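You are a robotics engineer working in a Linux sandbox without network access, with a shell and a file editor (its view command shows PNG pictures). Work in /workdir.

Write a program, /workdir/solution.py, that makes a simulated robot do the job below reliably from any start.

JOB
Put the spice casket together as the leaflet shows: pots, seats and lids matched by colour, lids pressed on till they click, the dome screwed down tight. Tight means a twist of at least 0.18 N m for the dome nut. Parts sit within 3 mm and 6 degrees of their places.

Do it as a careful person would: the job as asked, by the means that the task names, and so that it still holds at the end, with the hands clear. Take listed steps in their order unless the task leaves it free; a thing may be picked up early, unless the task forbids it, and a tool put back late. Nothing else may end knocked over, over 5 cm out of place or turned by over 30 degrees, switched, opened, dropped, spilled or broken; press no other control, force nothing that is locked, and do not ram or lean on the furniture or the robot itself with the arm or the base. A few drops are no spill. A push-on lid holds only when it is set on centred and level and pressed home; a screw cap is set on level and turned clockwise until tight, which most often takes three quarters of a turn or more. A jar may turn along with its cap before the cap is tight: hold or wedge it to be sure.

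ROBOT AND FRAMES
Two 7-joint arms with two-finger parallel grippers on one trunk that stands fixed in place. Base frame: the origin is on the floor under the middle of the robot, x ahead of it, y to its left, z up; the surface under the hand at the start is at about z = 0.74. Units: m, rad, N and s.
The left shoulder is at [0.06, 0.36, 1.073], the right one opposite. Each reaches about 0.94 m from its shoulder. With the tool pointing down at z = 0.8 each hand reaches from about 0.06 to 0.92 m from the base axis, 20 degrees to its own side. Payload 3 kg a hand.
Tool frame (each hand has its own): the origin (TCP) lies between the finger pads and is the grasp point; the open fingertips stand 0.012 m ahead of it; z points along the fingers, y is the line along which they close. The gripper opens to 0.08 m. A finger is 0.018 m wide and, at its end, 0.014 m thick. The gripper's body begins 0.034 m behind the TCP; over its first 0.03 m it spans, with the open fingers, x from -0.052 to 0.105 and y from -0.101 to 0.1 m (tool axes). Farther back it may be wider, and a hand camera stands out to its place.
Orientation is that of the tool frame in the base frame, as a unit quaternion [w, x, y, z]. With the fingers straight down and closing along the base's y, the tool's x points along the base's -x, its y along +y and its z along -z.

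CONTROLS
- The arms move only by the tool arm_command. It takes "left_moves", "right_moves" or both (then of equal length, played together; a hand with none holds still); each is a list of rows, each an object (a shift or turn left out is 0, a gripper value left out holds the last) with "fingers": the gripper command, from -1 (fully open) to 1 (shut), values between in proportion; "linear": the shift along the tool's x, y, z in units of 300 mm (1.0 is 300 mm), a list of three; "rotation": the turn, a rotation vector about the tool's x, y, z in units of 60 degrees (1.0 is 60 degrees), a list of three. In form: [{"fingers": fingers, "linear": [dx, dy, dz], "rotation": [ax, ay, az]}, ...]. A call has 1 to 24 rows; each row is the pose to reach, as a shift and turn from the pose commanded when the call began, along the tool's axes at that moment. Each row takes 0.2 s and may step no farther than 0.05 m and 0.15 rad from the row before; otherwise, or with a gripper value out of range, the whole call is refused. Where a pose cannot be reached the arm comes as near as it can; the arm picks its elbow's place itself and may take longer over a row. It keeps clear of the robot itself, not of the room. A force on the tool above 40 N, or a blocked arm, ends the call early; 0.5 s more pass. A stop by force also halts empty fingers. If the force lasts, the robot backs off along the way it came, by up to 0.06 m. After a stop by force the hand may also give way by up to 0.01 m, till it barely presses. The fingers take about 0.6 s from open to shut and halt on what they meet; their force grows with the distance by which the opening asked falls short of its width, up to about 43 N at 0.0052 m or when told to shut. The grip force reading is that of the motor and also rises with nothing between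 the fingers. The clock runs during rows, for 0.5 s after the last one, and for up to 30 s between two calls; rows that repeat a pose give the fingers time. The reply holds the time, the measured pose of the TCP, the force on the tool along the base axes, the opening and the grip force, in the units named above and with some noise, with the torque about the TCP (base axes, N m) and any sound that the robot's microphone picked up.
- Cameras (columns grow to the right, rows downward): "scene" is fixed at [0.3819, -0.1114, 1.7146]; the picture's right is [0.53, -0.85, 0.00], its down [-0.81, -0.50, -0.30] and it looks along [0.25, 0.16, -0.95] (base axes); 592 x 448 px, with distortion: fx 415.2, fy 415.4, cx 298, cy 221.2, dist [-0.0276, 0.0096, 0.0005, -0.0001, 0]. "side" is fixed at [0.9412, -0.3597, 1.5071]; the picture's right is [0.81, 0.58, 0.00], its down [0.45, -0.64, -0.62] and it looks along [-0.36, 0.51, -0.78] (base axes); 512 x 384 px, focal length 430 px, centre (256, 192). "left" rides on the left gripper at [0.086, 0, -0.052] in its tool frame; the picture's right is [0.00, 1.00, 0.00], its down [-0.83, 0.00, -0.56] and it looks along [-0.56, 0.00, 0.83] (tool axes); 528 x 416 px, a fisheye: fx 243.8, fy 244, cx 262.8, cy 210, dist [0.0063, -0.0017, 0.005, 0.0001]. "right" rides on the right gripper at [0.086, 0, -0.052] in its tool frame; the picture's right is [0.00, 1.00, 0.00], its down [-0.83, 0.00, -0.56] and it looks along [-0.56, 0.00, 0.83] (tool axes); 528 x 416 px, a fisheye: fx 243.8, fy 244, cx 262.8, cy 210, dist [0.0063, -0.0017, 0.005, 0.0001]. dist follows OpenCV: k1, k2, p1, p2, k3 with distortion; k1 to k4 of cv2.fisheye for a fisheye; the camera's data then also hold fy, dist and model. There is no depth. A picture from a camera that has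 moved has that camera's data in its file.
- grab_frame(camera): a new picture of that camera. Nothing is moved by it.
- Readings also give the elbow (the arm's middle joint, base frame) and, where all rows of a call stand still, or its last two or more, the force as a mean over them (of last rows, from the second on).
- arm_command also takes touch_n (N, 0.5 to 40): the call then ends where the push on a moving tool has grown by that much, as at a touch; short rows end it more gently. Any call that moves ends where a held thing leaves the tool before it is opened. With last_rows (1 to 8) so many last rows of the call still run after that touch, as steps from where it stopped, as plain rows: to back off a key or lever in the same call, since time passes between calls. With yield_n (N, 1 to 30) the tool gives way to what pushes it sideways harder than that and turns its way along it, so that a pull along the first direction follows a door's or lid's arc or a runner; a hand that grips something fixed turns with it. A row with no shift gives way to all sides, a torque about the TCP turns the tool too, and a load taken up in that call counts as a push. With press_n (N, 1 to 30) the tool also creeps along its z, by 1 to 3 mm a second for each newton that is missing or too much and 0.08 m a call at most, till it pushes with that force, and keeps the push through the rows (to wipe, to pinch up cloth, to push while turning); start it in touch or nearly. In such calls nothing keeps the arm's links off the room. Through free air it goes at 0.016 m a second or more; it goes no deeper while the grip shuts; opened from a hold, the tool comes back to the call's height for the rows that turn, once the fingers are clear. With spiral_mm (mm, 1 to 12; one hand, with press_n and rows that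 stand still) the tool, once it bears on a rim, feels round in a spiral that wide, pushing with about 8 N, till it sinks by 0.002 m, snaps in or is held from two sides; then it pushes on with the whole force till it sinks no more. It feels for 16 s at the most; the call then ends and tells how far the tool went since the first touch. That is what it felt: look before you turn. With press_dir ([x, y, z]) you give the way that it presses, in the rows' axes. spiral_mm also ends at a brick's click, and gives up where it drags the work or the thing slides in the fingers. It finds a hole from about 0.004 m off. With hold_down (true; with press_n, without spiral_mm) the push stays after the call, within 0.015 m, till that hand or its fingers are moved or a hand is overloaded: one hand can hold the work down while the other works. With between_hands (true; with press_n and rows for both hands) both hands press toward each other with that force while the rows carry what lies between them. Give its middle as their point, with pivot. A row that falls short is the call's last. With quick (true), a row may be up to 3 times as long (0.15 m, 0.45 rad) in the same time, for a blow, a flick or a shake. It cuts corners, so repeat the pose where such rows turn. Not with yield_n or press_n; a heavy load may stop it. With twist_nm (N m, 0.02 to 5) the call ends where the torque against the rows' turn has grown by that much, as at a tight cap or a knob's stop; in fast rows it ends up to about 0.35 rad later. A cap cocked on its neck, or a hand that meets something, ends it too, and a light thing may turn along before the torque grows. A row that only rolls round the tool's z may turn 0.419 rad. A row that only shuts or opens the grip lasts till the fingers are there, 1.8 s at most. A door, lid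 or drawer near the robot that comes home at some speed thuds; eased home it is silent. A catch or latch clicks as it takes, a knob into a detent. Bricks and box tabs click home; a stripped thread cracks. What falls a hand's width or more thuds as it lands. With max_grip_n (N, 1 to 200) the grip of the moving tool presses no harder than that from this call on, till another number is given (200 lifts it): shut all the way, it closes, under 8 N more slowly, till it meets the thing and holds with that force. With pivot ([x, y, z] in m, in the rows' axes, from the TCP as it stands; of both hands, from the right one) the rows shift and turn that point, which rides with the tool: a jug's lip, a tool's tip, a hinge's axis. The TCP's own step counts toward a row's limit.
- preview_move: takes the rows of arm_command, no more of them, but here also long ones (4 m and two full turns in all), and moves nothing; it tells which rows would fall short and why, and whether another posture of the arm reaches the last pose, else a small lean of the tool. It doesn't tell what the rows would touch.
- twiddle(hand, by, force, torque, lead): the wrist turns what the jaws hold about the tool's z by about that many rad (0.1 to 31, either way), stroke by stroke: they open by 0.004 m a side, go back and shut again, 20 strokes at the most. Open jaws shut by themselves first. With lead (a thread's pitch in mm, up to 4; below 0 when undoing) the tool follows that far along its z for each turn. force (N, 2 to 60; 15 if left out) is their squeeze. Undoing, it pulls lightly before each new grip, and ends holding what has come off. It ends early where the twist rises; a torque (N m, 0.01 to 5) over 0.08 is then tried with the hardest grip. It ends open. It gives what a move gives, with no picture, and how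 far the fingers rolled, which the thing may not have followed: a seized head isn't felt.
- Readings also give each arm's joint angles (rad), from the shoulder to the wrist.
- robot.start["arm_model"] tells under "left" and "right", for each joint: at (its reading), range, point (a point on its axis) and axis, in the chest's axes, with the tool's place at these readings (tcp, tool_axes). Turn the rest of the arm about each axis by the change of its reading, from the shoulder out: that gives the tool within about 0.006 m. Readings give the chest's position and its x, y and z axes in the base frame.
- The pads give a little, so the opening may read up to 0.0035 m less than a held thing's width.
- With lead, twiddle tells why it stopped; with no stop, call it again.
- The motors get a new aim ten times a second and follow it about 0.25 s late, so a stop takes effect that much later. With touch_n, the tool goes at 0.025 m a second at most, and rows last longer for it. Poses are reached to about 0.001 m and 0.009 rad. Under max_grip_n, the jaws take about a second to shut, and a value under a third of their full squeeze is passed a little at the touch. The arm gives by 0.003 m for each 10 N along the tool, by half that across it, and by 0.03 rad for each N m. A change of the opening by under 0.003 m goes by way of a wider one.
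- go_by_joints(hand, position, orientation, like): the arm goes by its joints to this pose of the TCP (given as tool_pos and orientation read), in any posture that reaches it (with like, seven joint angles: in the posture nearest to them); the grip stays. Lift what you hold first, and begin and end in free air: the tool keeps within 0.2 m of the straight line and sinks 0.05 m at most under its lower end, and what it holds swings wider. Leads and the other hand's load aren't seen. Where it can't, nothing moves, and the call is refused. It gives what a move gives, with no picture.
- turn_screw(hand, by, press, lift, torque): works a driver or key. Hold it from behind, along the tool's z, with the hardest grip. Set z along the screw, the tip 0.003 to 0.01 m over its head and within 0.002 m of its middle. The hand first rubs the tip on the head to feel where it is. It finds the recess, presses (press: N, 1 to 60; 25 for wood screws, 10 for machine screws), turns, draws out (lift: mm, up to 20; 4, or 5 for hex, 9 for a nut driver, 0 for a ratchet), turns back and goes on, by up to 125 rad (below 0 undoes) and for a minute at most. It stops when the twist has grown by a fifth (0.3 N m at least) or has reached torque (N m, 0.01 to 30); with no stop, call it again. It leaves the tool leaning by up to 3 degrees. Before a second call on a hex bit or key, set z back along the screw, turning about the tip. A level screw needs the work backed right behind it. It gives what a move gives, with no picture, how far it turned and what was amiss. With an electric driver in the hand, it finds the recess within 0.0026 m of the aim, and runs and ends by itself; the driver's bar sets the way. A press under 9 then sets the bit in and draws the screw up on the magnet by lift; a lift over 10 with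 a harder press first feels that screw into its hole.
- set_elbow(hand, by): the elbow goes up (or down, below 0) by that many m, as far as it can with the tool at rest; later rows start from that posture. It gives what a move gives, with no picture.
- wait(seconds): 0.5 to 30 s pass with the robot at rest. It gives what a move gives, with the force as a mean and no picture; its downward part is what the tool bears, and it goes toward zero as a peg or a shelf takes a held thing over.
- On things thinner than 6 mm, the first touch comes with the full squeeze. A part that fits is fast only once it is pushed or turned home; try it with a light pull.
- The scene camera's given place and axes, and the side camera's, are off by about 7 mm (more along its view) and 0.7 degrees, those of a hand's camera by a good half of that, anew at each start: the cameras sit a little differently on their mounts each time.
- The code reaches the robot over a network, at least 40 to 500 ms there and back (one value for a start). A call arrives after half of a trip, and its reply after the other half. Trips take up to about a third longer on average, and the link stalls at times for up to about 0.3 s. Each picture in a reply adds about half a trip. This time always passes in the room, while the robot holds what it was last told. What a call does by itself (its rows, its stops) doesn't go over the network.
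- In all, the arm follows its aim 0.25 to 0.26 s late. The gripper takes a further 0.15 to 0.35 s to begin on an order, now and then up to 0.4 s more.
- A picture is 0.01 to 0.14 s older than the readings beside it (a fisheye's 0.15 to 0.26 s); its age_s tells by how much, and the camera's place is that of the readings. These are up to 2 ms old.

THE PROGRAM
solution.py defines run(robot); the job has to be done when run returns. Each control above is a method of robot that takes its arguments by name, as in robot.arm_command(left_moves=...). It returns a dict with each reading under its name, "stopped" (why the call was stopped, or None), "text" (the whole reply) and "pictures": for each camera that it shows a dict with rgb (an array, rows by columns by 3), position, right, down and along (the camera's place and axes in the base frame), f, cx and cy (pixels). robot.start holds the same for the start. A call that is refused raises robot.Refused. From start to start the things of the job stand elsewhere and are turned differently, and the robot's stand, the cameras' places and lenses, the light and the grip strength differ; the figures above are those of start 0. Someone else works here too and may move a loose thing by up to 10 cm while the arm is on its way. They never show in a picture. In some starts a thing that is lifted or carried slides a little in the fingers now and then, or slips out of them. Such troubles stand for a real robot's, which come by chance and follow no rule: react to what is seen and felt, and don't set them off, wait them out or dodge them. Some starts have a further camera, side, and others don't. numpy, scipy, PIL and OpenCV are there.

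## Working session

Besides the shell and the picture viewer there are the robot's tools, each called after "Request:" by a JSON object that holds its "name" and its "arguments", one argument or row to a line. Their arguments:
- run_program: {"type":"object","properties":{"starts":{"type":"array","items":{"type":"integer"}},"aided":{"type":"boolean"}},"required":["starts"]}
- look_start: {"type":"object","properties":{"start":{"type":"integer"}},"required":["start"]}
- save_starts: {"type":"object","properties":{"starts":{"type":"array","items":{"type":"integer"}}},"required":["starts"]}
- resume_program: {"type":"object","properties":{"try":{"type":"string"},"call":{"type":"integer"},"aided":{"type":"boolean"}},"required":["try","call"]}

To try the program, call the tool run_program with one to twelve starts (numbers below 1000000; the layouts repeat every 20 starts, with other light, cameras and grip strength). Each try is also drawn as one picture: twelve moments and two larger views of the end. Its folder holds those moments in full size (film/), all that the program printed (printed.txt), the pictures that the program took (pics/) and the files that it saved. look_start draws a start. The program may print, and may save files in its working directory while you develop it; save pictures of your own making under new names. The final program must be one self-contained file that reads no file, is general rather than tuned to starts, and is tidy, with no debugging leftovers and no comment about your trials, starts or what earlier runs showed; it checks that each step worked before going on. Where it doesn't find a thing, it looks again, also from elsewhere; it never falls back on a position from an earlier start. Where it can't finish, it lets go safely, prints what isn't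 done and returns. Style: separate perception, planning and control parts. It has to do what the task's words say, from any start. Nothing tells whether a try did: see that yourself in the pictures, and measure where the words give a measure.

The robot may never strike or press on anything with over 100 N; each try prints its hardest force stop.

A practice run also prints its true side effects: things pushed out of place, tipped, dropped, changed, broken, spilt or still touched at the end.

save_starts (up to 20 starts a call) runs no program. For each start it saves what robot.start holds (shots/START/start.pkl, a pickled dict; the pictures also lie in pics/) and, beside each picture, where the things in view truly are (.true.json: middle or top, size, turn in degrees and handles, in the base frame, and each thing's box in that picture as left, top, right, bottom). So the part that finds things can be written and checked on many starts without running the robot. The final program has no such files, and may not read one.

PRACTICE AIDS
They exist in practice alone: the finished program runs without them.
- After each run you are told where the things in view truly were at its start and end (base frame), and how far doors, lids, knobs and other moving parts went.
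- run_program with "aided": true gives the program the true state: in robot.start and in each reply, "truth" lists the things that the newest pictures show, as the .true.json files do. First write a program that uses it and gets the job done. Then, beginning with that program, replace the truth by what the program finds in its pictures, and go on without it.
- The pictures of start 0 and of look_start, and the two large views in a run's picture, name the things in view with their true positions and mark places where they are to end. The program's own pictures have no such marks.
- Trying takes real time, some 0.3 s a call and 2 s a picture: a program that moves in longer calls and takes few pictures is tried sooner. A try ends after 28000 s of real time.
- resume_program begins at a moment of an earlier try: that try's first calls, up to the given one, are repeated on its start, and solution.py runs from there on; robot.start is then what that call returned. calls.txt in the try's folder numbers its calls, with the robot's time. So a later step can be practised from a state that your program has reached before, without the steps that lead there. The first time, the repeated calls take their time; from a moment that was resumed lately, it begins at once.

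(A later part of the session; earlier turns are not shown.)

Request:
{"name": "run_program", "arguments": {
  "starts": [73,74,75,76,77,78,79,80,81,86,87,92],
  "aided": true
}}

```text
start 73: the program ran to its end; ended at 856 s after 393 calls; force stops 0; side effects: none; picture: runs/016_start73/film.png
truly, at the start (base frame, m): casket dish middle [0.62, 0.155, 0.807], turned -90.0 degrees; red spice pot middle [0.7, 0.02, 0.771], turned -90.0 degrees; green spice pot middle [0.507, -0.16, 0.771], turned 19.0 degrees; blue spice pot middle [0.474, -0.04, 0.759], turned -58.0 degrees; white spice pot middle [0.7, -0.056, 0.771], turned -90.0 degrees; engraved dome middle [0.62, 0.342, 0.796], turned -90.0 degrees; red pot lid middle [0.54, -0.056, 0.763], turned -90.0 degrees; green pot lid middle [0.62, 0.02, 0.763], turned -90.0 degrees; blue pot lid middle [0.654, -0.155, 0.763], turned -40.0 degrees; white pot lid middle [0.62, -0.056, 0.763], turned -90.0 degrees; dome nut middle [0.754, -0.133, 0.755], turned -95.0 degrees; tumbler middle [0.606, -0.313, 0.769], turned -90.0 degrees; tumbler middle [0.606, -0.232, 0.769], turned -90.0 degrees; tumbler middle [0.525, -0.313, 0.769], turned -90.0 degrees; tumbler middle [0.525, -0.232, 0.769], turned -90.0 degrees; tumbler middle [0.606, -0.394, 0.769], turned -90.0 degrees
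truly, at the end (base frame, m): casket dish middle [0.62, 0.155, 0.807], turned -90.0 degrees; red spice pot middle [0.648, 0.127, 0.776], turned -136.0 degrees; green spice pot middle [0.649, 0.183, 0.776], turned -51.0 degrees; blue spice pot middle [0.592, 0.184, 0.776], turned 76.0 degrees; white spice pot middle [0.592, 0.128, 0.776], turned 69.0 degrees; engraved dome middle [0.621, 0.156, 0.807], turned -91.0 degrees; red pot lid middle [0.648, 0.127, 0.801], turned -136.0 degrees; green pot lid middle [0.649, 0.183, 0.801], turned -69.0 degrees; blue pot lid middle [0.592, 0.184, 0.801], turned -94.0 degrees; white pot lid middle [0.592, 0.128, 0.801], turned 135.0 degrees; dome nut middle [0.62, 0.155, 0.867], turned -131.0 degrees; brown carton left wall middle [0.415, -0.54, 0.748], turned to 2.0 degrees (shut 90.0, open 0.0); brown carton left bottom flap middle [0.338, -0.54, 0.748], turned to 0.0 degrees (shut 90.0, open 0.0); brown carton middle [0.415, -0.57, 0.742], turned -90.0 degrees; brown carton left top flap middle [0.493, -0.54, 0.748], turned to 0.0 degrees (shut 90.0, open 0.0); brown carton front bottom flap middle [0.334, -0.57, 0.742], turned to 0.0 degrees (shut 90.0, open 0.0)
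truly, parts that move: brown carton left wall turns from 90 (shut) to 0 (open) degrees: 2 at the start, 2 to 2 on the way, 2 at the end; brown carton left bottom flap turns from 90 (shut) to 0 (open) degrees: 0 at the start, 0 to 0 on the way, 0 at the end; brown carton left top flap turns from 90 (shut) to 0 (open) degrees: 0 at the start, 0 to 0 on the way, 0 at the end; brown carton front bottom flap turns from 90 (shut) to 0 (open) degrees: 0 at the start, 0 to 0 on the way, 0 at the end
458 trouble: the fingers did not close on the green lid
856 the casket is assembled
fitted 10 clock 855.8 cpu 65

start 74: the program ran to its end; ended at 290 s after 177 calls; force stops 0; side effects: none; picture: runs/016_start74/film.png
truly, at the start (base frame, m): casket dish middle [0.67, 0.155, 0.807], turned -90.0 degrees; red spice pot middle [0.75, 0.02, 0.771], turned -90.0 degrees; green spice pot middle [0.594, -0.092, 0.771], turned -27.0 degrees; blue spice pot middle [0.528, 0.099, 0.765], turned -108.0 degrees; white spice pot middle [0.75, -0.056, 0.771], turned -90.0 degrees; engraved dome middle [0.67, 0.342, 0.796], turned -90.0 degrees; red pot lid middle [0.577, -0.018, 0.763], turned -171.0 degrees; green pot lid middle [0.67, 0.02, 0.763], turned -90.0 degrees; blue pot lid middle [0.733, -0.139, 0.763], turned -13.0 degrees; white pot lid middle [0.67, -0.056, 0.763], turned -90.0 degrees; dome nut middle [0.492, -0.107, 0.755], turned -109.0 degrees; tumbler middle [0.575, -0.313, 0.769], turned -90.0 degrees; tumbler middle [0.575, -0.232, 0.769], turned -90.0 degrees; tumbler middle [0.575, -0.394, 0.769], turned -90.0 degrees; tumbler middle [0.656, -0.313, 0.769], turned -90.0 degrees; blue work board middle [0.67, 0.13, 0.746], turned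 -90.0 degrees
truly, at the end (base frame, m): casket dish middle [0.669, 0.156, 0.807], turned -90.0 degrees; red spice pot middle [0.697, 0.128, 0.776], turned 45.0 degrees; green spice pot middle [0.496, 0.231, 0.759], turned -28.0 degrees; blue spice pot middle [0.508, 0.144, 0.759], turned -50.0 degrees; white spice pot middle [0.641, 0.128, 0.776], turned -90.0 degrees; engraved dome middle [0.67, 0.342, 0.796], turned -90.0 degrees; red pot lid middle [0.577, -0.018, 0.763], turned -171.0 degrees; green pot lid middle [0.67, 0.02, 0.763], turned -90.0 degrees; blue pot lid middle [0.733, -0.139, 0.763], turned -13.0 degrees; white pot lid middle [0.67, -0.056, 0.763], turned -90.0 degrees; dome nut middle [0.492, -0.107, 0.755], turned -109.0 degrees; brown carton left bottom flap middle [0.388, -0.54, 0.748], turned to 0.0 degrees (shut 90.0, open 0.0); brown carton left wall middle [0.465, -0.54, 0.748], turned to 2.0 degrees (shut 90.0, open 0.0); brown carton front bottom flap middle [0.384, -0.57, 0.742], turned to 0.0 degrees (shut 90.0, open 0.0); brown carton middle [0.465, -0.57, 0.742], turned -90.0 degrees; brown carton left top flap middle [0.543, -0.54, 0.748], turned to 0.0 degrees (shut 90.0, open 0.0)
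truly, parts that move: brown carton left bottom flap turns from 90 (shut) to 0 (open) degrees: 0 at the start, 0 to 0 on the way, 0 at the end; brown carton left wall turns from 90 (shut) to 0 (open) degrees: 2 at the start, 2 to 2 on the way, 2 at the end; brown carton front bottom flap turns from 90 (shut) to 0 (open) degrees: 0 at the start, 0 to 0 on the way, 0 at the end; brown carton left top flap turns from 90 (shut) to 0 (open) degrees: 0 at the start, 0 to 0 on the way, 0 at the end
281 stuck: out of reach: blue pot
281 stuck: out of reach: blue pot
290 not done: green pot, blue pot, red lid, green lid, blue lid, white lid, dome, nut
fitted 2 clock 290.4 cpu 56

start 75: the program ran to its end; ended at 739 s after 383 calls; force stops 0; side effects: none; picture: runs/016_start75/film.png
truly, at the start (base frame, m): casket dish middle [0.62, 0.205, 0.807], turned -90.0 degrees; red spice pot middle [0.7, 0.07, 0.771], turned -90.0 degrees; green spice pot middle [0.556, -0.099, 0.771], turned 26.0 degrees; blue spice pot middle [0.472, 0.104, 0.759], turned 149.0 degrees; white spice pot middle [0.7, -0.006, 0.771], turned -90.0 degrees; engraved dome middle [0.62, 0.392, 0.796], turned -90.0 degrees; red pot lid middle [0.446, -0.038, 0.751], turned 82.0 degrees; green pot lid middle [0.603, 0.066, 0.763], turned -150.0 degrees; blue pot lid middle [0.7, -0.082, 0.763], turned -90.0 degrees; white pot lid middle [0.612, -0.01, 0.763], turned 20.0 degrees; dome nut middle [0.663, -0.179, 0.755], turned 74.0 degrees; tumbler middle [0.525, -0.182, 0.769], turned -90.0 degrees; tumbler middle [0.525, -0.263, 0.769], turned -90.0 degrees; tumbler middle [0.606, -0.182, 0.769], turned -90.0 degrees; tumbler middle [0.606, -0.263, 0.769], turned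 -90.0 degrees; tumbler middle [0.525, -0.344, 0.769], turned -90.0 degrees
truly, at the end (base frame, m): casket dish middle [0.621, 0.205, 0.807], turned -90.0 degrees; red spice pot middle [0.65, 0.177, 0.776], turned -142.0 degrees; green spice pot middle [0.649, 0.233, 0.776], turned 25.0 degrees; blue spice pot middle [0.593, 0.234, 0.776], turned -68.0 degrees; white spice pot middle [0.593, 0.177, 0.776], turned 61.0 degrees; engraved dome middle [0.622, 0.205, 0.807], turned -89.0 degrees; red pot lid middle [0.65, 0.177, 0.801], turned -165.0 degrees; green pot lid middle [0.649, 0.233, 0.801], turned -149.0 degrees; blue pot lid middle [0.593, 0.234, 0.801], turned -74.0 degrees; white pot lid middle [0.593, 0.177, 0.801], turned 20.0 degrees; dome nut middle [0.621, 0.205, 0.867], turned 62.0 degrees; brown carton left wall middle [0.415, -0.49, 0.748], turned to 2.0 degrees (shut 90.0, open 0.0); brown carton left bottom flap middle [0.338, -0.49, 0.748], turned to 0.0 degrees (shut 90.0, open 0.0); brown carton middle [0.415, -0.52, 0.742], turned -90.0 degrees; brown carton left top flap middle [0.493, -0.49, 0.748], turned to 0.0 degrees (shut 90.0, open 0.0); brown carton front bottom flap middle [0.334, -0.52, 0.742], turned to 0.0 degrees (shut 90.0, open 0.0)
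truly, parts that move: brown carton left wall turns from 90 (shut) to 0 (open) degrees: 2 at the start, 2 to 2 on the way, 2 at the end; brown carton left bottom flap turns from 90 (shut) to 0 (open) degrees: 0 at the start, 0 to 0 on the way, 0 at the end; brown carton left top flap turns from 90 (shut) to 0 (open) degrees: 0 at the start, 0 to 0 on the way, 0 at the end; brown carton front bottom flap turns from 90 (shut) to 0 (open) degrees: 0 at the start, 0 to 0 on the way, 0 at the end
161 trouble: the hand met something beside the green pot
739 the casket is assembled
fitted 10 clock 739.3 cpu 67

start 76: the program ran to its end; ended at 945 s after 448 calls; force stops 0; side effects: none; picture: runs/016_start76/film.png
truly, at the start (base frame, m): casket dish middle [0.72, 0.105, 0.807], turned -90.0 degrees; red spice pot middle [0.8, -0.03, 0.771], turned -90.0 degrees; green spice pot middle [0.621, -0.21, 0.771], turned 0.0 degrees; blue spice pot middle [0.555, 0.042, 0.759], turned -45.0 degrees; white spice pot middle [0.8, -0.106, 0.771], turned -90.0 degrees; engraved dome middle [0.72, 0.292, 0.796], turned -90.0 degrees; red pot lid middle [0.631, -0.079, 0.763], turned -59.0 degrees; green pot lid middle [0.72, -0.03, 0.763], turned -90.0 degrees; blue pot lid middle [0.8, -0.182, 0.763], turned -90.0 degrees; white pot lid middle [0.72, -0.106, 0.763], turned -90.0 degrees; dome nut middle [0.858, -0.245, 0.755], turned -164.0 degrees; tumbler middle [0.625, -0.282, 0.769], turned -90.0 degrees; tumbler middle [0.625, -0.363, 0.769], turned -90.0 degrees; tumbler middle [0.625, -0.444, 0.769], turned -90.0 degrees; tumbler middle [0.706, -0.282, 0.769], turned -90.0 degrees; tumbler middle [0.706, -0.363, 0.769], turned -90.0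 degrees
truly, at the end (base frame, m): casket dish middle [0.721, 0.108, 0.807], turned -89.0 degrees; red spice pot middle [0.749, 0.08, 0.776], turned -112.0 degrees; green spice pot middle [0.749, 0.136, 0.776], turned -65.0 degrees; blue spice pot middle [0.693, 0.135, 0.776], turned 76.0 degrees; white spice pot middle [0.694, 0.079, 0.776], turned -46.0 degrees; engraved dome middle [0.722, 0.109, 0.807], turned -30.0 degrees; red pot lid middle [0.749, 0.08, 0.801], turned -82.0 degrees; green pot lid middle [0.749, 0.136, 0.801], turned -89.0 degrees; blue pot lid middle [0.693, 0.135, 0.801], turned -52.0 degrees; white pot lid middle [0.694, 0.079, 0.801], turned 128.0 degrees; dome nut middle [0.721, 0.108, 0.867], turned 170.0 degrees; brown carton left bottom flap middle [0.438, -0.59, 0.748], turned to 0.0 degrees (shut 90.0, open 0.0); brown carton front bottom flap middle [0.434, -0.62, 0.742], turned to 0.0 degrees (shut 90.0, open 0.0); brown carton left wall middle [0.515, -0.59, 0.748], turned to 2.0 degrees (shut 90.0, open 0.0); brown carton middle [0.515, -0.62, 0.742], turned -90.0 degrees; tumbler middle [0.625, -0.444, 0.769], turned -90.0 degrees
truly, parts that move: brown carton left bottom flap turns from 90 (shut) to 0 (open) degrees: 0 at the start, 0 to 0 on the way, 0 at the end; brown carton front bottom flap turns from 90 (shut) to 0 (open) degrees: 0 at the start, 0 to 0 on the way, 0 at the end; brown carton left wall turns from 90 (shut) to 0 (open) degrees: 2 at the start, 2 to 2 on the way, 2 at the end; brown carton left top flap turns from 90 (shut) to 0 (open) degrees: 0 at the start, 0 to 0 on the way, 0 at the end; brown carton front top flap turns from 90 (shut) to 0 (open) degrees: 0 at the start, 0 to 0 on the way,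 0 at the end
146 trouble: the right arm was stopped: stopped in row 9 (right hand): the held thing left the tool; the commanded pose is now the measured one
945 the casket is assembled
fitted 10 clock 945.0 cpu 67

start 77: the program ran to its end; ended at 711 s after 345 calls; force stops 0; side effects: none; picture: runs/016_start77/film.png
truly, at the start (base frame, m): casket dish middle [0.546, 0.163, 0.807], turned -88.0 degrees; red spice pot middle [0.692, 0.049, 0.771], turned -156.0 degrees; green spice pot middle [0.45, -0.083, 0.759], turned 101.0 degrees; blue spice pot middle [0.484, 0.041, 0.766], turned 68.0 degrees; white spice pot middle [0.7, -0.056, 0.771], turned -90.0 degrees; engraved dome middle [0.62, 0.342, 0.796], turned -90.0 degrees; red pot lid middle [0.516, -0.06, 0.763], turned 2.0 degrees; green pot lid middle [0.605, 0.005, 0.763], turned -78.0 degrees; blue pot lid middle [0.696, -0.164, 0.763], turned -107.0 degrees; white pot lid middle [0.62, -0.056, 0.763], turned -90.0 degrees; dome nut middle [0.483, -0.172, 0.755], turned -60.0 degrees; tumbler middle [0.525, -0.232, 0.769], turned -90.0 degrees; tumbler middle [0.606, -0.232, 0.769], turned -90.0 degrees; blue work board middle [0.62, 0.13, 0.746], turned -90.0 degrees; tumbler middle [0.525, -0.313, 0.769], turned -90.0 degrees; tumbler middle [0.606, -0.313, 0.769], turned -90.0 degrees
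truly, at the end (base frame, m): casket dish middle [0.546, 0.163, 0.807], turned -88.0 degrees; red spice pot middle [0.575, 0.135, 0.776], turned -153.0 degrees; green spice pot middle [0.573, 0.192, 0.776], turned 171.0 degrees; blue spice pot middle [0.517, 0.189, 0.776], turned 151.0 degrees; white spice pot middle [0.519, 0.133, 0.776], turned 108.0 degrees; engraved dome middle [0.547, 0.162, 0.807], turned -88.0 degrees; red pot lid middle [0.575, 0.135, 0.801], turned 47.0 degrees; green pot lid middle [0.573, 0.192, 0.801], turned 19.0 degrees; blue pot lid middle [0.517, 0.189, 0.801], turned 36.0 degrees; white pot lid middle [0.519, 0.133, 0.801], turned 137.0 degrees; dome nut middle [0.546, 0.163, 0.867], turned -72.0 degrees; brown carton left wall middle [0.415, -0.54, 0.748], turned to 2.0 degrees (shut 90.0, open 0.0); brown carton left bottom flap middle [0.338, -0.54, 0.748], turned to 0.0 degrees (shut 90.0, open 0.0); brown carton middle [0.415, -0.57, 0.742], turned -90.0 degrees; brown carton left top flap middle [0.492, -0.54, 0.748], turned to 0.0 degrees (shut 90.0, open 0.0); brown carton front bottom flap middle [0.334, -0.57, 0.742], turned to 0.0 degrees (shut 90.0, open 0.0)
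truly, parts that move: brown carton left wall turns from 90 (shut) to 0 (open) degrees: 2 at the start, 2 to 2 on the way, 2 at the end; brown carton left bottom flap turns from 90 (shut) to 0 (open) degrees: 0 at the start, 0 to 0 on the way, 0 at the end; brown carton left top flap turns from 90 (shut) to 0 (open) degrees: 0 at the start, 0 to 0 on the way, 0 at the end; brown carton front bottom flap turns from 90 (shut) to 0 (open) degrees: 0 at the start, 0 to 0 on the way, 0 at the end
711 the casket is assembled
fitted 10 clock 710.8 cpu 60

start 78: the program ran to its end; ended at 774 s after 401 calls; force stops 0; side effects: none; picture: runs/016_start78/film.png
truly, at the start (base frame, m): casket dish middle [0.618, 0.235, 0.807], turned -1.0 degrees; red spice pot middle [0.7, 0.12, 0.771], turned -90.0 degrees; green spice pot middle [0.477, -0.063, 0.765], turned -118.0 degrees; blue spice pot middle [0.51, 0.115, 0.771], turned -85.0 degrees; white spice pot middle [0.7, 0.044, 0.771], turned -90.0 degrees; engraved dome middle [0.62, 0.442, 0.796], turned -90.0 degrees; red pot lid middle [0.54, 0.044, 0.763], turned -90.0 degrees; green pot lid middle [0.62, 0.12, 0.763], turned -90.0 degrees; blue pot lid middle [0.751, -0.04, 0.759], turned -56.0 degrees; white pot lid middle [0.62, 0.044, 0.763], turned -90.0 degrees; dome nut middle [0.448, 0.093, 0.755], turned -178.0 degrees; tumbler middle [0.606, -0.132, 0.769], turned -90.0 degrees; tumbler middle [0.606, -0.213, 0.769], turned -90.0 degrees; tumbler middle [0.525, -0.132, 0.769], turned -90.0 degrees; tumbler middle [0.525, -0.213, 0.769], turned -90.0 degrees; tumbler middle [0.606, -0.294, 0.769], turned -90.0 degrees
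truly, at the end (base frame, m): casket dish middle [0.618, 0.235, 0.807], turned -1.0 degrees; red spice pot middle [0.646, 0.263, 0.776], turned -24.0 degrees; green spice pot middle [0.59, 0.263, 0.776], turned 29.0 degrees; blue spice pot middle [0.589, 0.208, 0.776], turned 146.0 degrees; white spice pot middle [0.645, 0.207, 0.776], turned -153.0 degrees; engraved dome middle [0.617, 0.235, 0.807], turned -89.0 degrees; red pot lid middle [0.646, 0.263, 0.801], turned -54.0 degrees; green pot lid middle [0.59, 0.263, 0.801], turned 7.0 degrees; blue pot lid middle [0.589, 0.208, 0.801], turned 146.0 degrees; white pot lid middle [0.645, 0.207, 0.801], turned -114.0 degrees; dome nut middle [0.618, 0.235, 0.867], turned 168.0 degrees; brown carton left wall middle [0.415, -0.44, 0.748], turned to 2.0 degrees (shut 90.0, open 0.0); brown carton middle [0.415, -0.47, 0.742], turned -90.0 degrees; brown carton left bottom flap middle [0.338, -0.44, 0.748], turned to 0.0 degrees (shut 90.0, open 0.0); brown carton front bottom flap middle [0.334, -0.47, 0.742], turned to 0.0 degrees (shut 90.0, open 0.0); brown carton back wall middle [0.415, -0.61, 0.751], turned to 178.0 degrees (shut 90.0, open 0.0)
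truly, parts that move: brown carton left wall turns from 90 (shut) to 0 (open) degrees: 2 at the start, 2 to 2 on the way, 2 at the end; brown carton left bottom flap turns from 90 (shut) to 0 (open) degrees: 0 at the start, 0 to 0 on the way, 0 at the end; brown carton front bottom flap turns from 90 (shut) to 0 (open) degrees: 0 at the start, 0 to 0 on the way, 0 at the end; brown carton back wall turns from 90 (shut) to 0 (open) degrees: 178 at the start, 178 to 178 on the way, 178 at the end; brown carton left top flap turns from 90 (shut) to 0 (open) degrees: 0 at the start, 0 to 0 on the way, 0 at the end
235 trouble: the green pot cannot be put in with this grip
408 trouble: the blue lid has slipped from the fingers
467 trouble: the left arm was stopped: stopped in row 7 (left hand): the held thing left the tool; the commanded pose is now the measured one
774 the casket is assembled
fitted 10 clock 773.5 cpu 67

start 79: the program ran to its end; ended at 1234 s after 603 calls; force stops 0; side effects: none; picture: runs/016_start79/film.png
truly, at the start (base frame, m): casket dish middle [0.67, 0.155, 0.807], turned -90.0 degrees; red spice pot middle [0.75, 0.02, 0.771], turned -90.0 degrees; green spice pot middle [0.498, -0.132, 0.759], turned -20.0 degrees; blue spice pot middle [0.517, 0.037, 0.759], turned -142.0 degrees; white spice pot middle [0.769, -0.06, 0.771], turned 164.0 degrees; engraved dome middle [0.67, 0.342, 0.796], turned -90.0 degrees; red pot lid middle [0.573, -0.067, 0.763], turned -40.0 degrees; green pot lid middle [0.67, 0.02, 0.763], turned -90.0 degrees; blue pot lid middle [0.746, -0.18, 0.759], turned -20.0 degrees; white pot lid middle [0.686, -0.044, 0.763], turned 164.0 degrees; dome nut middle [0.588, -0.131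, 0.767], turned 53.0 degrees; tumbler middle [0.575, -0.313, 0.769], turned -90.0 degrees; tumbler middle [0.575, -0.232, 0.769], turned -90.0 degrees; tumbler middle [0.575, -0.394, 0.769], turned -90.0 degrees; tumbler middle [0.656, -0.313, 0.769], turned -90.0 degrees; tumbler middle [0.656, -0.232, 0.769], turned -90.0 degrees
truly, at the end (base frame, m): casket dish middle [0.672, 0.148, 0.807], turned -90.0 degrees; red spice pot middle [0.699, 0.119, 0.776], turned 134.0 degrees; green spice pot middle [0.7, 0.176, 0.776], turned -120.0 degrees; blue spice pot middle [0.645, 0.176, 0.776], turned -73.0 degrees; white spice pot middle [0.644, 0.12, 0.776], turned 137.0 degrees; engraved dome middle [0.673, 0.148, 0.807], turned -90.0 degrees; red pot lid middle [0.699, 0.119, 0.801], turned 69.0 degrees; green pot lid middle [0.7, 0.176, 0.801], turned -8.0 degrees; blue pot lid middle [0.645, 0.176, 0.801], turned 89.0 degrees; white pot lid middle [0.644, 0.12, 0.801], turned 37.0 degrees; dome nut middle [0.672, 0.148, 0.867], turned 36.0 degrees; brown carton left bottom flap middle [0.388, -0.54, 0.748], turned to 0.0 degrees (shut 90.0, open 0.0); brown carton left wall middle [0.465, -0.54, 0.748], turned to 2.0 degrees (shut 90.0, open 0.0); brown carton front bottom flap middle [0.384, -0.57, 0.742], turned to 0.0 degrees (shut 90.0, open 0.0); brown carton middle [0.465, -0.57, 0.742], turned -90.0 degrees; brown carton left top flap middle [0.543, -0.54, 0.748], turned to 0.0 degrees (shut 90.0, open 0.0)
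truly, parts that move: brown carton left bottom flap turns from 90 (shut) to 0 (open) degrees: 0 at the start, 0 to 0 on the way, 0 at the end; brown carton left wall turns from 90 (shut) to 0 (open) degrees: 2 at the start, 2 to 2 on the way, 2 at the end; brown carton front bottom flap turns from 90 (shut) to 0 (open) degrees: 0 at the start, 0 to 0 on the way, 0 at the end; brown carton left top flap turns from 90 (shut) to 0 (open) degrees: 0 at the start, 0 to 0 on the way, 0 at the end
138 trouble: the right arm was stopped: stopped in row 7 (right hand): the held thing left the tool; the commanded pose is now the measured one
178 trouble: the left arm was stopped: stopped in row 11 (left hand): the held thing left the tool; the commanded pose is now the measured one
350 trouble: the blue pot does not go in
481 trouble: the left arm was stopped: stopped in row 7 (left hand): the held thing left the tool; the commanded pose is now the measured one
504 trouble: the left arm was stopped: stopped in row 7 (left hand): the held thing left the tool; the commanded pose is now the measured one
740 trouble: the right arm was stopped: stopped in row 8 (right hand): the held thing left the tool; the commanded pose is now the measured one
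1234 the casket is assembled
fitted 10 clock 1233.9 cpu 116

start 80: the program ran to its end; ended at 822 s after 371 calls; force stops 0; side effects: none; picture: runs/016_start80/film.png
truly, at the start (base frame, m): casket dish middle [0.682, 0.192, 0.807], turned -90.0 degrees; red spice pot middle [0.762, 0.057, 0.771], turned -90.0 degrees; green spice pot middle [0.533, -0.064, 0.759], turned -45.0 degrees; blue spice pot middle [0.538, 0.097, 0.759], turned -157.0 degrees; white spice pot middle [0.762, -0.019, 0.771], turned -90.0 degrees; engraved dome middle [0.683, 0.379, 0.796], turned -90.0 degrees; red pot lid middle [0.602, -0.019, 0.763], turned -90.0 degrees; green pot lid middle [0.682, 0.057, 0.763], turned -90.0 degrees; blue pot lid middle [0.787, -0.124, 0.763], turned 96.0 degrees; white pot lid middle [0.682, -0.019, 0.763], turned -90.0 degrees; dome nut middle [0.713, -0.18, 0.755], turned -70.0 degrees; tumbler middle [0.575, -0.263, 0.769], turned -90.0 degrees; tumbler middle [0.656, -0.263, 0.769], turned -90.0 degrees; tumbler middle [0.575, -0.182, 0.769], turned -90.0 degrees; tumbler middle [0.575, -0.344, 0.769], turned -90.0 degrees; tumbler middle [0.656, -0.182, 0.769], turned -90.0 degrees
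truly, at the end (base frame, m): casket dish middle [0.682, 0.192, 0.807], turned -90.0 degrees; red spice pot middle [0.711, 0.164, 0.776], turned -23.0 degrees; green spice pot middle [0.71, 0.22, 0.776], turned 30.0 degrees; blue spice pot middle [0.655, 0.221, 0.776], turned -1.0 degrees; white spice pot middle [0.654, 0.164, 0.776], turned -23.0 degrees; engraved dome middle [0.682, 0.193, 0.807], turned -89.0 degrees; red pot lid middle [0.711, 0.164, 0.801], turned -113.0 degrees; green pot lid middle [0.71, 0.22, 0.801], turned -89.0 degrees; blue pot lid middle [0.655, 0.221, 0.801], turned 110.0 degrees; white pot lid middle [0.654, 0.164, 0.801], turned 142.0 degrees; dome nut middle [0.682, 0.192, 0.867], turned -85.0 degrees; brown carton left bottom flap middle [0.388, -0.49, 0.748], turned to 0.0 degrees (shut 90.0, open 0.0); brown carton left wall middle [0.465, -0.49, 0.748], turned to 2.0 degrees (shut 90.0, open 0.0); brown carton front bottom flap middle [0.384, -0.52, 0.742], turned to 0.0 degrees (shut 90.0, open 0.0); brown carton middle [0.465, -0.52, 0.742], turned -90.0 degrees; brown carton left top flap middle [0.543, -0.49, 0.748], turned to 0.0 degrees (shut 90.0, open 0.0)
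truly, parts that move: brown carton left bottom flap turns from 90 (shut) to 0 (open) degrees: 0 at the start, 0 to 0 on the way, 0 at the end; brown carton left wall turns from 90 (shut) to 0 (open) degrees: 2 at the start, 2 to 2 on the way, 2 at the end; brown carton front bottom flap turns from 90 (shut) to 0 (open) degrees: 0 at the start, 0 to 0 on the way, 0 at the end; brown carton left top flap turns from 90 (shut) to 0 (open) degrees: 0 at the start, 0 to 0 on the way, 0 at the end
821 the casket is assembled
fitted 10 clock 821.4 cpu 64

start 81: the program ran to its end; ended at 741 s after 358 calls; force stops 0; side effects: none; picture: runs/016_start81/film.png
truly, at the start (base frame, m): casket dish middle [0.617, 0.094, 0.807], turned -89.0 degrees; red spice pot middle [0.711, -0.028, 0.771], turned 73.0 degrees; green spice pot middle [0.469, -0.197, 0.759], turned 146.0 degrees; blue spice pot middle [0.485, -0.005, 0.766], turned 159.0 degrees; white spice pot middle [0.7, -0.116, 0.771], turned -89.0 degrees; engraved dome middle [0.615, 0.281, 0.796], turned -89.0 degrees; red pot lid middle [0.541, -0.177, 0.763], turned 93.0 degrees; green pot lid middle [0.622, -0.057, 0.763], turned 172.0 degrees; blue pot lid middle [0.701, -0.192, 0.763], turned -89.0 degrees; white pot lid middle [0.604, -0.131, 0.763], turned -166.0 degrees; dome nut middle [0.509, -0.104, 0.767], turned -18.0 degrees; tumbler middle [0.525, -0.282, 0.769], turned -90.0 degrees; tumbler middle [0.606, -0.282, 0.769], turned -90.0 degrees; tumbler middle [0.525, -0.363, 0.769], turned -90.0 degrees; tumbler middle [0.606, -0.363, 0.769], turned -90.0 degrees; tumbler middle [0.525, -0.444, 0.769], turned -90.0 degrees
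truly, at the end (base frame, m): casket dish middle [0.617, 0.094, 0.807], turned -90.0 degrees; red spice pot middle [0.645, 0.066, 0.776], turned 43.0 degrees; green spice pot middle [0.645, 0.123, 0.776], turned 11.0 degrees; blue spice pot middle [0.588, 0.122, 0.776], turned -101.0 degrees; white spice pot middle [0.589, 0.066, 0.776], turned 77.0 degrees; engraved dome middle [0.616, 0.095, 0.807], turned -86.0 degrees; red pot lid middle [0.645, 0.066, 0.801], turned 94.0 degrees; green pot lid middle [0.645, 0.123, 0.801], turned -68.0 degrees; blue pot lid middle [0.588, 0.122, 0.801], turned 39.0 degrees; white pot lid middle [0.589, 0.066, 0.801], turned 158.0 degrees; dome nut middle [0.617, 0.094, 0.867], turned -25.0 degrees; tumbler middle [0.525, -0.444, 0.769], turned -90.0 degrees; brown carton left wall middle [0.415, -0.59, 0.748], turned to 2.0 degrees (shut 90.0, open 0.0); brown carton left bottom flap middle [0.338, -0.59, 0.748], turned to 0.0 degrees (shut 90.0, open 0.0); brown carton left top flap middle [0.493, -0.59, 0.748], turned to 0.0 degrees (shut 90.0, open 0.0); brown carton middle [0.415, -0.62, 0.742], turned -90.0 degrees
truly, parts that move: brown carton left wall turns from 90 (shut) to 0 (open) degrees: 2 at the start, 2 to 2 on the way, 2 at the end; brown carton left bottom flap turns from 90 (shut) to 0 (open) degrees: 0 at the start, 0 to 0 on the way, 0 at the end; brown carton left top flap turns from 90 (shut) to 0 (open) degrees: 0 at the start, 0 to 0 on the way, 0 at the end
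741 the casket is assembled
fitted 10 clock 741.3 cpu 66

start 86: the program ran to its end; ended at 742 s after 383 calls; force stops 0; side effects: none; picture: runs/016_start86/film.png
truly, at the start (base frame, m): casket dish middle [0.671, 0.055, 0.807], turned 178.0 degrees; red spice pot middle [0.669, -0.082, 0.771], turned 88.0 degrees; green spice pot middle [0.489, -0.251, 0.767], turned -53.0 degrees; blue spice pot middle [0.478, -0.009, 0.765], turned -29.0 degrees; white spice pot middle [0.7, -0.156, 0.771], turned -90.0 degrees; engraved dome middle [0.62, 0.242, 0.796], turned -90.0 degrees; red pot lid middle [0.475, -0.144, 0.751], turned -99.0 degrees; green pot lid middle [0.56, -0.085, 0.763], turned 178.0 degrees; blue pot lid middle [0.669, -0.24, 0.763], turned -149.0 degrees; white pot lid middle [0.563, -0.159, 0.763], turned 162.0 degrees; dome nut middle [0.443, -0.072, 0.755], turned -29.0 degrees; blue work board middle [0.62, 0.03, 0.746], turned -90.0 degrees; tumbler middle [0.525, -0.332, 0.769], turned -90.0 degrees; tumbler middle [0.525, -0.413, 0.769], turned -90.0 degrees; tumbler middle [0.606, -0.332, 0.769], turned -90.0 degrees; tumbler middle [0.525, -0.494, 0.769], turned -90.0 degrees
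truly, at the end (base frame, m): casket dish middle [0.646, 0.061, 0.807], turned -18.0 degrees; red spice pot middle [0.611, 0.043, 0.776], turned -21.0 degrees; green spice pot middle [0.664, 0.025, 0.776], turned -112.0 degrees; blue spice pot middle [0.682, 0.078, 0.776], turned 14.0 degrees; white spice pot middle [0.629, 0.097, 0.776], turned 4.0 degrees; engraved dome middle [0.646, 0.061, 0.807], turned -93.0 degrees; red pot lid middle [0.611, 0.043, 0.801], turned 108.0 degrees; green pot lid middle [0.664, 0.025, 0.801], turned 107.0 degrees; white pot lid middle [0.629, 0.097, 0.801], turned 114.0 degrees; dome nut middle [0.646, 0.061, 0.867], turned -38.0 degrees; tumbler middle [0.525, -0.494, 0.769], turned -90.0 degrees; tumbler middle [0.525, -0.413, 0.769], turned -90.0 degrees; brown carton left wall middle [0.415, -0.64, 0.748], turned to 2.0 degrees (shut 90.0, open 0.0); brown carton left bottom flap middle [0.338, -0.64, 0.748], turned to 0.0 degrees (shut 90.0, open 0.0); brown carton left top flap middle [0.493, -0.64, 0.748], turned to 0.0 degrees (shut 90.0, open 0.0); tumbler middle [0.606, -0.494, 0.769], turned -90.0 degrees
truly, parts that move: brown carton left wall turns from 90 (shut) to 0 (open) degrees: 2 at the start, 2 to 2 on the way, 2 at the end; brown carton left bottom flap turns from 90 (shut) to 0 (open) degrees: 0 at the start, 0 to 0 on the way, 0 at the end; brown carton left top flap turns from 90 (shut) to 0 (open) degrees: 0 at the start, 0 to 0 on the way, 0 at the end
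742 the casket is assembled
fitted 10 clock 742.1 cpu 64

start 87: the program ran to its end; ended at 782 s after 376 calls; force stops 0; side effects: none; picture: runs/016_start87/film.png
truly, at the start (base frame, m): casket dish middle [0.72, 0.255, 0.807], turned -90.0 degrees; red spice pot middle [0.8, 0.12, 0.771], turned -90.0 degrees; green spice pot middle [0.675, -0.06, 0.771], turned 14.0 degrees; blue spice pot middle [0.586, 0.184, 0.766], turned 174.0 degrees; white spice pot middle [0.8, 0.044, 0.771], turned -90.0 degrees; engraved dome middle [0.72, 0.442, 0.796], turned -90.0 degrees; red pot lid middle [0.556, 0.063, 0.751], turned 43.0 degrees; green pot lid middle [0.72, 0.12, 0.763], turned -90.0 degrees; blue pot lid middle [0.8, -0.032, 0.763], turned -90.0 degrees; white pot lid middle [0.732, 0.032, 0.763], turned -155.0 degrees; dome nut middle [0.808, -0.089, 0.755], turned -6.0 degrees; tumbler middle [0.625, -0.213, 0.769], turned -90.0 degrees; tumbler middle [0.625, -0.132, 0.769], turned -90.0 degrees; tumbler middle [0.625, -0.294, 0.769], turned -90.0 degrees; tumbler middle [0.706, -0.213, 0.769], turned -90.0 degrees; tumbler middle [0.706, -0.132, 0.769], turned -90.0 degrees
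truly, at the end (base frame, m): casket dish middle [0.721, 0.255, 0.807], turned -90.0 degrees; red spice pot middle [0.749, 0.227, 0.776], turned 15.0 degrees; green spice pot middle [0.749, 0.283, 0.776], turned 7.0 degrees; blue spice pot middle [0.693, 0.283, 0.776], turned 22.0 degrees; white spice pot middle [0.693, 0.227, 0.776], turned -36.0 degrees; engraved dome middle [0.72, 0.254, 0.807], turned -90.0 degrees; red pot lid middle [0.749, 0.227, 0.801], turned 139.0 degrees; green pot lid middle [0.749, 0.283, 0.801], turned 53.0 degrees; blue pot lid middle [0.693, 0.283, 0.801], turned -135.0 degrees; white pot lid middle [0.693, 0.227, 0.801], turned 92.0 degrees; dome nut middle [0.721, 0.255, 0.867], turned -44.0 degrees; brown carton left bottom flap middle [0.438, -0.44, 0.748], turned to 0.0 degrees (shut 90.0, open 0.0); brown carton front bottom flap middle [0.434, -0.47, 0.742], turned to 0.0 degrees (shut 90.0, open 0.0); brown carton back bottom flap middle [0.434, -0.61, 0.751], turned to 0.0 degrees (shut 90.0, open 0.0); brown carton left wall middle [0.515, -0.44, 0.748], turned to 2.0 degrees (shut 90.0, open 0.0); brown carton middle [0.515, -0.47, 0.742], turned -90.0 degrees
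truly, parts that move: brown carton left bottom flap turns from 90 (shut) to 0 (open) degrees: 0 at the start, 0 to 0 on the way, 0 at the end; brown carton front bottom flap turns from 90 (shut) to 0 (open) degrees: 0 at the start, 0 to 0 on the way, 0 at the end; brown carton back bottom flap turns from 90 (shut) to 0 (open) degrees: 0 at the start, 0 to 0 on the way, 0 at the end; brown carton left wall turns from 90 (shut) to 0 (open) degrees: 2 at the start, 2 to 2 on the way, 2 at the end
170 trouble: the fingers did not close on the blue pot
782 the casket is assembled
fitted 10 clock 781.5 cpu 66

start 92: the program ran to its end; ended at 680 s after 409 calls; force stops 0; side effects: none; picture: runs/016_start92/film.png
truly, at the start (base frame, m): casket dish middle [0.561, 0.26, 0.803], turned -171.0 degrees; red spice pot middle [0.8, 0.12, 0.771], turned -90.0 degrees; green spice pot middle [0.586, -0.036, 0.766], turned 116.0 degrees; blue spice pot middle [0.573, 0.108, 0.759], turned -25.0 degrees; white spice pot middle [0.812, 0.017, 0.771], turned -91.0 degrees; engraved dome middle [0.72, 0.442, 0.796], turned -90.0 degrees; red pot lid middle [0.64, 0.044, 0.763], turned -90.0 degrees; green pot lid middle [0.708, 0.144, 0.763], turned 47.0 degrees; blue pot lid middle [0.795, -0.114, 0.751], turned 94.0 degrees; white pot lid middle [0.72, 0.044, 0.763], turned -90.0 degrees; dome nut middle [0.693, -0.042, 0.767], turned 64.0 degrees; tumbler middle [0.625, -0.213, 0.769], turned -90.0 degrees; tumbler middle [0.625, -0.294, 0.769], turned -90.0 degrees; tumbler middle [0.625, -0.132, 0.769], turned -90.0 degrees; tumbler middle [0.706, -0.213, 0.769], turned -90.0 degrees; tumbler middle [0.706, -0.294, 0.769], turned -90.0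 degrees
truly, at the end (base frame, m): casket dish middle [0.557, 0.26, 0.803], turned -165.0 degrees; red spice pot middle [0.8, 0.12, 0.771], turned -90.0 degrees; green spice pot middle [0.586, -0.036, 0.766], turned 116.0 degrees; blue spice pot middle [0.573, 0.108, 0.759], turned -25.0 degrees; white spice pot middle [0.812, 0.017, 0.771], turned -91.0 degrees; engraved dome middle [0.72, 0.442, 0.796], turned -90.0 degrees; red pot lid middle [0.64, 0.044, 0.763], turned -90.0 degrees; green pot lid middle [0.708, 0.144, 0.763], turned 47.0 degrees; blue pot lid middle [0.795, -0.114, 0.751], turned 94.0 degrees; white pot lid middle [0.72, 0.044, 0.763], turned -90.0 degrees; dome nut middle [0.693, -0.042, 0.767], turned 64.0 degrees; brown carton left bottom flap middle [0.438, -0.44, 0.748], turned to 0.0 degrees (shut 90.0, open 0.0); brown carton front bottom flap middle [0.434, -0.47, 0.742], turned to 0.0 degrees (shut 90.0, open 0.0); brown carton back bottom flap middle [0.434, -0.61, 0.751], turned to 0.0 degrees (shut 90.0, open 0.0); brown carton left wall middle [0.515, -0.44, 0.748], turned to 2.0 degrees (shut 90.0, open 0.0); brown carton middle [0.515, -0.47, 0.742], turned -90.0 degrees
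truly, parts that move: brown carton left bottom flap turns from 90 (shut) to 0 (open) degrees: 0 at the start, 0 to 0 on the way, 0 at the end; brown carton front bottom flap turns from 90 (shut) to 0 (open) degrees: 0 at the start, 0 to 0 on the way, 0 at the end; brown carton back bottom flap turns from 90 (shut) to 0 (open) degrees: 0 at the start, 0 to 0 on the way, 0 at the end; brown carton left wall turns from 90 (shut) to 0 (open) degrees: 2 at the start, 2 to 2 on the way, 2 at the end; brown carton back wall turns from 90 (shut) to 0 (open) degrees: 178 at the start, 178 to 178 on the way, 178 at the end; brown carton left top flap turns from 90 (shut) to 0 (open) degrees: 0 at the start, 0 to 0 on the way, 0 at the end; brown carton front top flap turns from 90 (shut) to 0 (open) degrees: 0 at the start, 0 to 0 on the way, 0 at the end
680 not done: red pot, green pot, blue pot, white pot, red lid, green lid, blue lid, white lid, dome, nut
fitted 0 clock 679.8 cpu 68
```

```bash
cd /workdir; grep -n "" runs/016_start92/log.txt | sed -n '48,100p' | cut -c1-230
```

```text
48: 107.8 TAKE dish right cost 4.3 direct False pitch 0.20 z [ 1.   2.  -9.7] cpu 31
49: 140.1   #74 r 18r [-325.2   -4.1  -67.1] [-10 -34  97]  -> [529.8 242.  885. ] F [0.5, 0.6, 0.7] Tz 0.02 w 79.9 0.1 q [ 0.1 -0.3  0.6  0.6] 
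50: 141.5   #76 picture 17
51: 146.7   #78 r 12r [-23.6  -5.3  -0.3] [-10   2 -61]  -> [551.7 246.7 892.7] F [1.0, -0.9, -0.3] Tz -0.01 w 21.2 0.0 q [ 0.5 -0.4  0.8 -0.6] 
52: 148.1   #80 picture 18
53: 148.1 SEE dish [560.8 260.8 803.5] tilt 6.4 sup 0.83 | err [-0.2  0.8  0.5] true tilt 6 (#80)
54: 151.0   #81 r 3r [-2.7  0.2 28.2] [0 1 0]  -> [553.4 257.3 864.8] F [0.0, 0.8, 0.9] Tz 0.01 w 21.2 0.1 q [ 0.4 -0.4  0.8 -0.5] 
55: 152.3   #82 r 2r [ 1.8 -0.8 -1.4] [0 0 0]  -> [554.4 255.4 865.9] F [-0.5, 0.1, 0.9] Tz 0.02 w 21.2 0.0 q [ 0.4 -0.4  0.8 -0.5] 
56: 154.7   #83 r 6r [ 0.   0.3 27.9] [0 0 0] {'touch_n': 5.0} -> [556.5 259.9 839.3] F [0.0, 0.3, 0.8] Tz 0.02 w 21.2 0.0 q [ 0.4 -0.4  0.8 -0.5] 
57: 156.4   #84 r 2r [0. 0. 0.] [0 0 0] {'max_grip_n': 200.0} -> [556.2 259.8 839.2] F [0.3, -0.7, 0.6] Tz -0.02 w 7.3 41.7 q [ 0.4 -0.4  0.8 -0.5] 
58: 156.4 ASIDE
59: 158.8   #86 r 4r [ -4.7  -2.7 -24.4] [0 0 0]  -> [557.5 260.3 863.3] F [-0.4, -0.1, -4.5] Tz 0.0 w 7.3 41.9 q [ 0.4 -0.4  0.8 -0.5] 
60: 160.2   #88 picture 19
61: 160.2 GRIP dish [561.5 261.3 827.6] tilt 6.4 sup 0.21 | err [-0.5  0.3  0.6] true tilt 6 (#88) moved [ 0. -0.  0.] [-0. -0.  0.] foot [16.7 -0.  88.7] pitch -11.5
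62: 162.4   #89 r 2r [ 2.6  2.8 11.7] [0 0 0]  -> [556.8 259.5 851.1] F [0.0, 0.0, -3.9] Tz -0.03 w 7.3 41.7 q [ 0.4 -0.4  0.8 -0.5] 
63: 164.7   #90 r 9r [ 4.9  2.9 25.4] [0 0 0] {'touch_n': 4.0} -> [556.  259.9 839.1] F [0.3, 0.3, -3.7] Tz -0.02 w 7.3 42.0 q [ 0.4 -0.4  0.8 -0.5]  STOP the force on the tool changed by as much as was asked; the c
64: 166.4   #91 r 2r [0. 0. 0.] [0 0 0]  -> [556.  260.  839.2] F [0.2, 0.8, 0.5] Tz -0.02 w 21.3 0.1 q [ 0.4 -0.4  0.8 -0.5] 
65: 167.8   #92 r 2r [ -5.7  -3.3 -29.3] [0 0 0]  -> [555.9 259.5 868.6] F [0.0, -0.2, 0.7] Tz 0.01 w 21.3 0.1 q [ 0.4 -0.4  0.8 -0.5] 
66: 169.1   #93 r 2r [ -4.8  -2.7 -24.4] [0 0 0]  -> [555.9 259.5 894. ] F [1.1, -0.2, 0.5] Tz 0.0 w 21.3 0.1 q [ 0.4 -0.4  0.8 -0.6] 
67: 170.6   #95 picture 20
68: 170.6 SEE dish [559.6 261.  803.2] tilt 6.2 sup 0.76 | err [-0.4  1.   0.2] true tilt 6 (#95)
69: 170.6 TAKE dish right cost 4.3 direct False pitch 0.20 z [ 1.2  2.  -9.7] cpu 34
70: 177.9   #97 r 13r [11.9 30.   2.8] [12 -2 69]  -> [527.7 247.6 886.9] F [-0.8, -1.0, 0.0] Tz 0.0 w 80.2 0.0 q [ 0.1 -0.3  0.7  0.8] 
71: 179.3   #99 picture 21
72: 184.7   #101 r 12r [-21.4  -5.8   1.4] [-10   2 -62]  -> [549.  249.5 891.5] F [-0.4, 0.1, 0.1] Tz -0.01 w 20.8 0.1 q [ 0.4 -0.4  0.8 -0.4] 
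73: 186.2   #103 picture 22
74: 186.2 SEE dish [559.8 261.  803.1] tilt 6.2 sup 0.83 | err [-0.2  1.   0.1] true tilt 6 (#103)
75: 189.0   #104 r 3r [-0.8 -0.1 27. ] [0 0 0]  -> [552.3 256.  866. ] F [0.3, 0.2, 0.9] Tz 0.01 w 20.8 0.0 q [ 0.4 -0.4  0.7 -0.4] 
76: 191.3   #105 r 6r [ 0.5 -0.2 28.5] [0 0 0] {'touch_n': 5.0} -> [555.5 261.4 837.6] F [-0.7, 0.5, 0.3] Tz -0.01 w 20.8 0.1 q [ 0.4 -0.4  0.7 -0.4] 
77: 193.1   #106 r 2r [0. 0. 0.] [0 0 0] {'max_grip_n': 200.0} -> [555.4 261.  837.2] F [-0.6, -1.0, 0.0] Tz -0.02 w 7.2 42.2 q [ 0.4 -0.4  0.7 -0.4] 
78: 193.1 ASIDE
79: 195.3   #108 r 4r [ -5.2  -2.7 -24.3] [0 0 0]  -> [556.  261.6 860.7] F [-0.3, 0.7, -3.8] Tz -0.02 w 7.2 41.8 q [ 0.4 -0.4  0.7 -0.4] 
80: 196.7   #110 picture 23
81: 196.7 GRIP dish [559.7 261.1 826.6] tilt 6.1 sup 0.22 | err [-0.3  0.1 -0.4] true tilt 6 (#110) moved [-0.  0. -0.] [0. 0. 0.] foot [17.8  0.  86.8] pitch -11.5
82: 199.0   #111 r 2r [ 2.7  1.9 11.1] [0 0 0]  -> [555.1 261.8 849.2] F [0.1, -0.5, -3.8] Tz 0.0 w 7.2 42.2 q [ 0.4 -0.4  0.7 -0.4] 
83: 200.3   #112 r 2r [ 0.8 -0.4 -0.1] [0 0 0]  -> [556.  260.8 849.6] F [-0.4, 0.4, -4.6] Tz 0.0 w 7.2 42.0 q [ 0.4 -0.4  0.7 -0.4] 
84: 202.7   #113 r 9r [ 5.4  2.8 25.3] [0 0 0] {'touch_n': 4.0} -> [555.8 260.3 837.4] F [0.1, 1.2, -2.8] Tz 0.03 w 7.2 42.0 q [ 0.4 -0.4  0.7 -0.4]  STOP the force on the tool changed by as much as was asked; the c
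85: 204.3   #114 r 2r [0. 0. 0.] [0 0 0]  -> [555.9 260.4 837.5] F [0.5, 0.0, -0.1] Tz 0.0 w 21.1 0.1 q [ 0.4 -0.4  0.7 -0.4] 
86: 205.7   #115 r 2r [ -6.3  -3.2 -29.2] [0 0 0]  -> [556.2 258.9 865.6] F [1.2, 0.5, -1.2] Tz 0.01 w 21.1 0.2 q [ 0.4 -0.4  0.7 -0.4] 
87: 207.0   #116 r 2r [ -5.2  -2.7 -24.3] [0 0 0]  -> [556.3 259.2 891.6] F [0.9, -0.4, 0.6] Tz -0.01 w 21.1 0.1 q [ 0.4 -0.4  0.8 -0.4] 
88: 208.4   #118 picture 24
89: 208.4 SEE dish [558.9 260.6 803. ] tilt 6.2 sup 0.72 | err [-1.1  0.6 -0. ] true tilt 6 (#118)
90: 208.4 TAKE dish right cost 4.3 direct False pitch 0.20 z [ 1.   2.  -9.8] cpu 36
91: 215.0   #120 r 11r [19.1 26.9 -0.7] [ 8 -2 55]  -> [527.8 243.6 886.3] F [0.4, 0.3, 0.5] Tz 0.02 w 79.8 0.0 q [ 0.1 -0.3  0.6  0.6] 
92: 216.4   #122 picture 25
93: 221.6   #124 r 12r [-22.8  -5.7   1.5] [-10   2 -62]  -> [549.8 249.1 891.6] F [-0.3, -0.5, 0.0] Tz -0.02 w 20.9 0.0 q [ 0.4 -0.4  0.8 -0.6] 
94: 223.1   #126 picture 26
95: 223.1 SEE dish [559.3 260.5 803.1] tilt 6.2 sup 0.83 | err [-0.7  0.5  0.1] true tilt 6 (#126)
96: 225.8   #127 r 3r [-0.5 -0.8 26.9] [0 0 0]  -> [552.1 255.4 865.8] F [0.3, -0.4, 0.6] Tz -0.01 w 20.9 0.0 q [ 0.4 -0.4  0.8 -0.6] 
97: 227.2   #128 r 2r [ 0.5 -0.7  0.2] [0 0 0]  -> [553.6 254.7 864.7] F [-0.7, 0.0, 0.4] Tz 0.02 w 20.9 0.0 q [ 0.4 -0.4  0.8 -0.6] 
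98: 228.6   #129 r 2r [-0.5  0.6 -0.9] [0 0 0]  -> [553.  255.9 865.8] F [0.9, 0.8, -0.2] Tz 0.02 w 20.9 0.1 q [ 0.4 -0.4  0.8 -0.6] 
99: 230.7   #130 r 6r [ 0.9  0.2 28. ] [0 0 0] {'touch_n': 5.0} -> [555.3 259.7 838.7] F [-0.2, 0.2, -0.5] Tz 0.01 w 20.9 0.0 q [ 0.4 -0.4  0.7 -0.6] 
100: 232.5   #131 r 2r [0. 0. 0.] [0 0 0] {'max_grip_n': 200.0} -> [555.  259.6 838.6] F [-0.1, -1.0, 0.4] Tz -0.01 w 7.4 42.0 q [ 0.4 -0.4  0.7 -0.6] 
```

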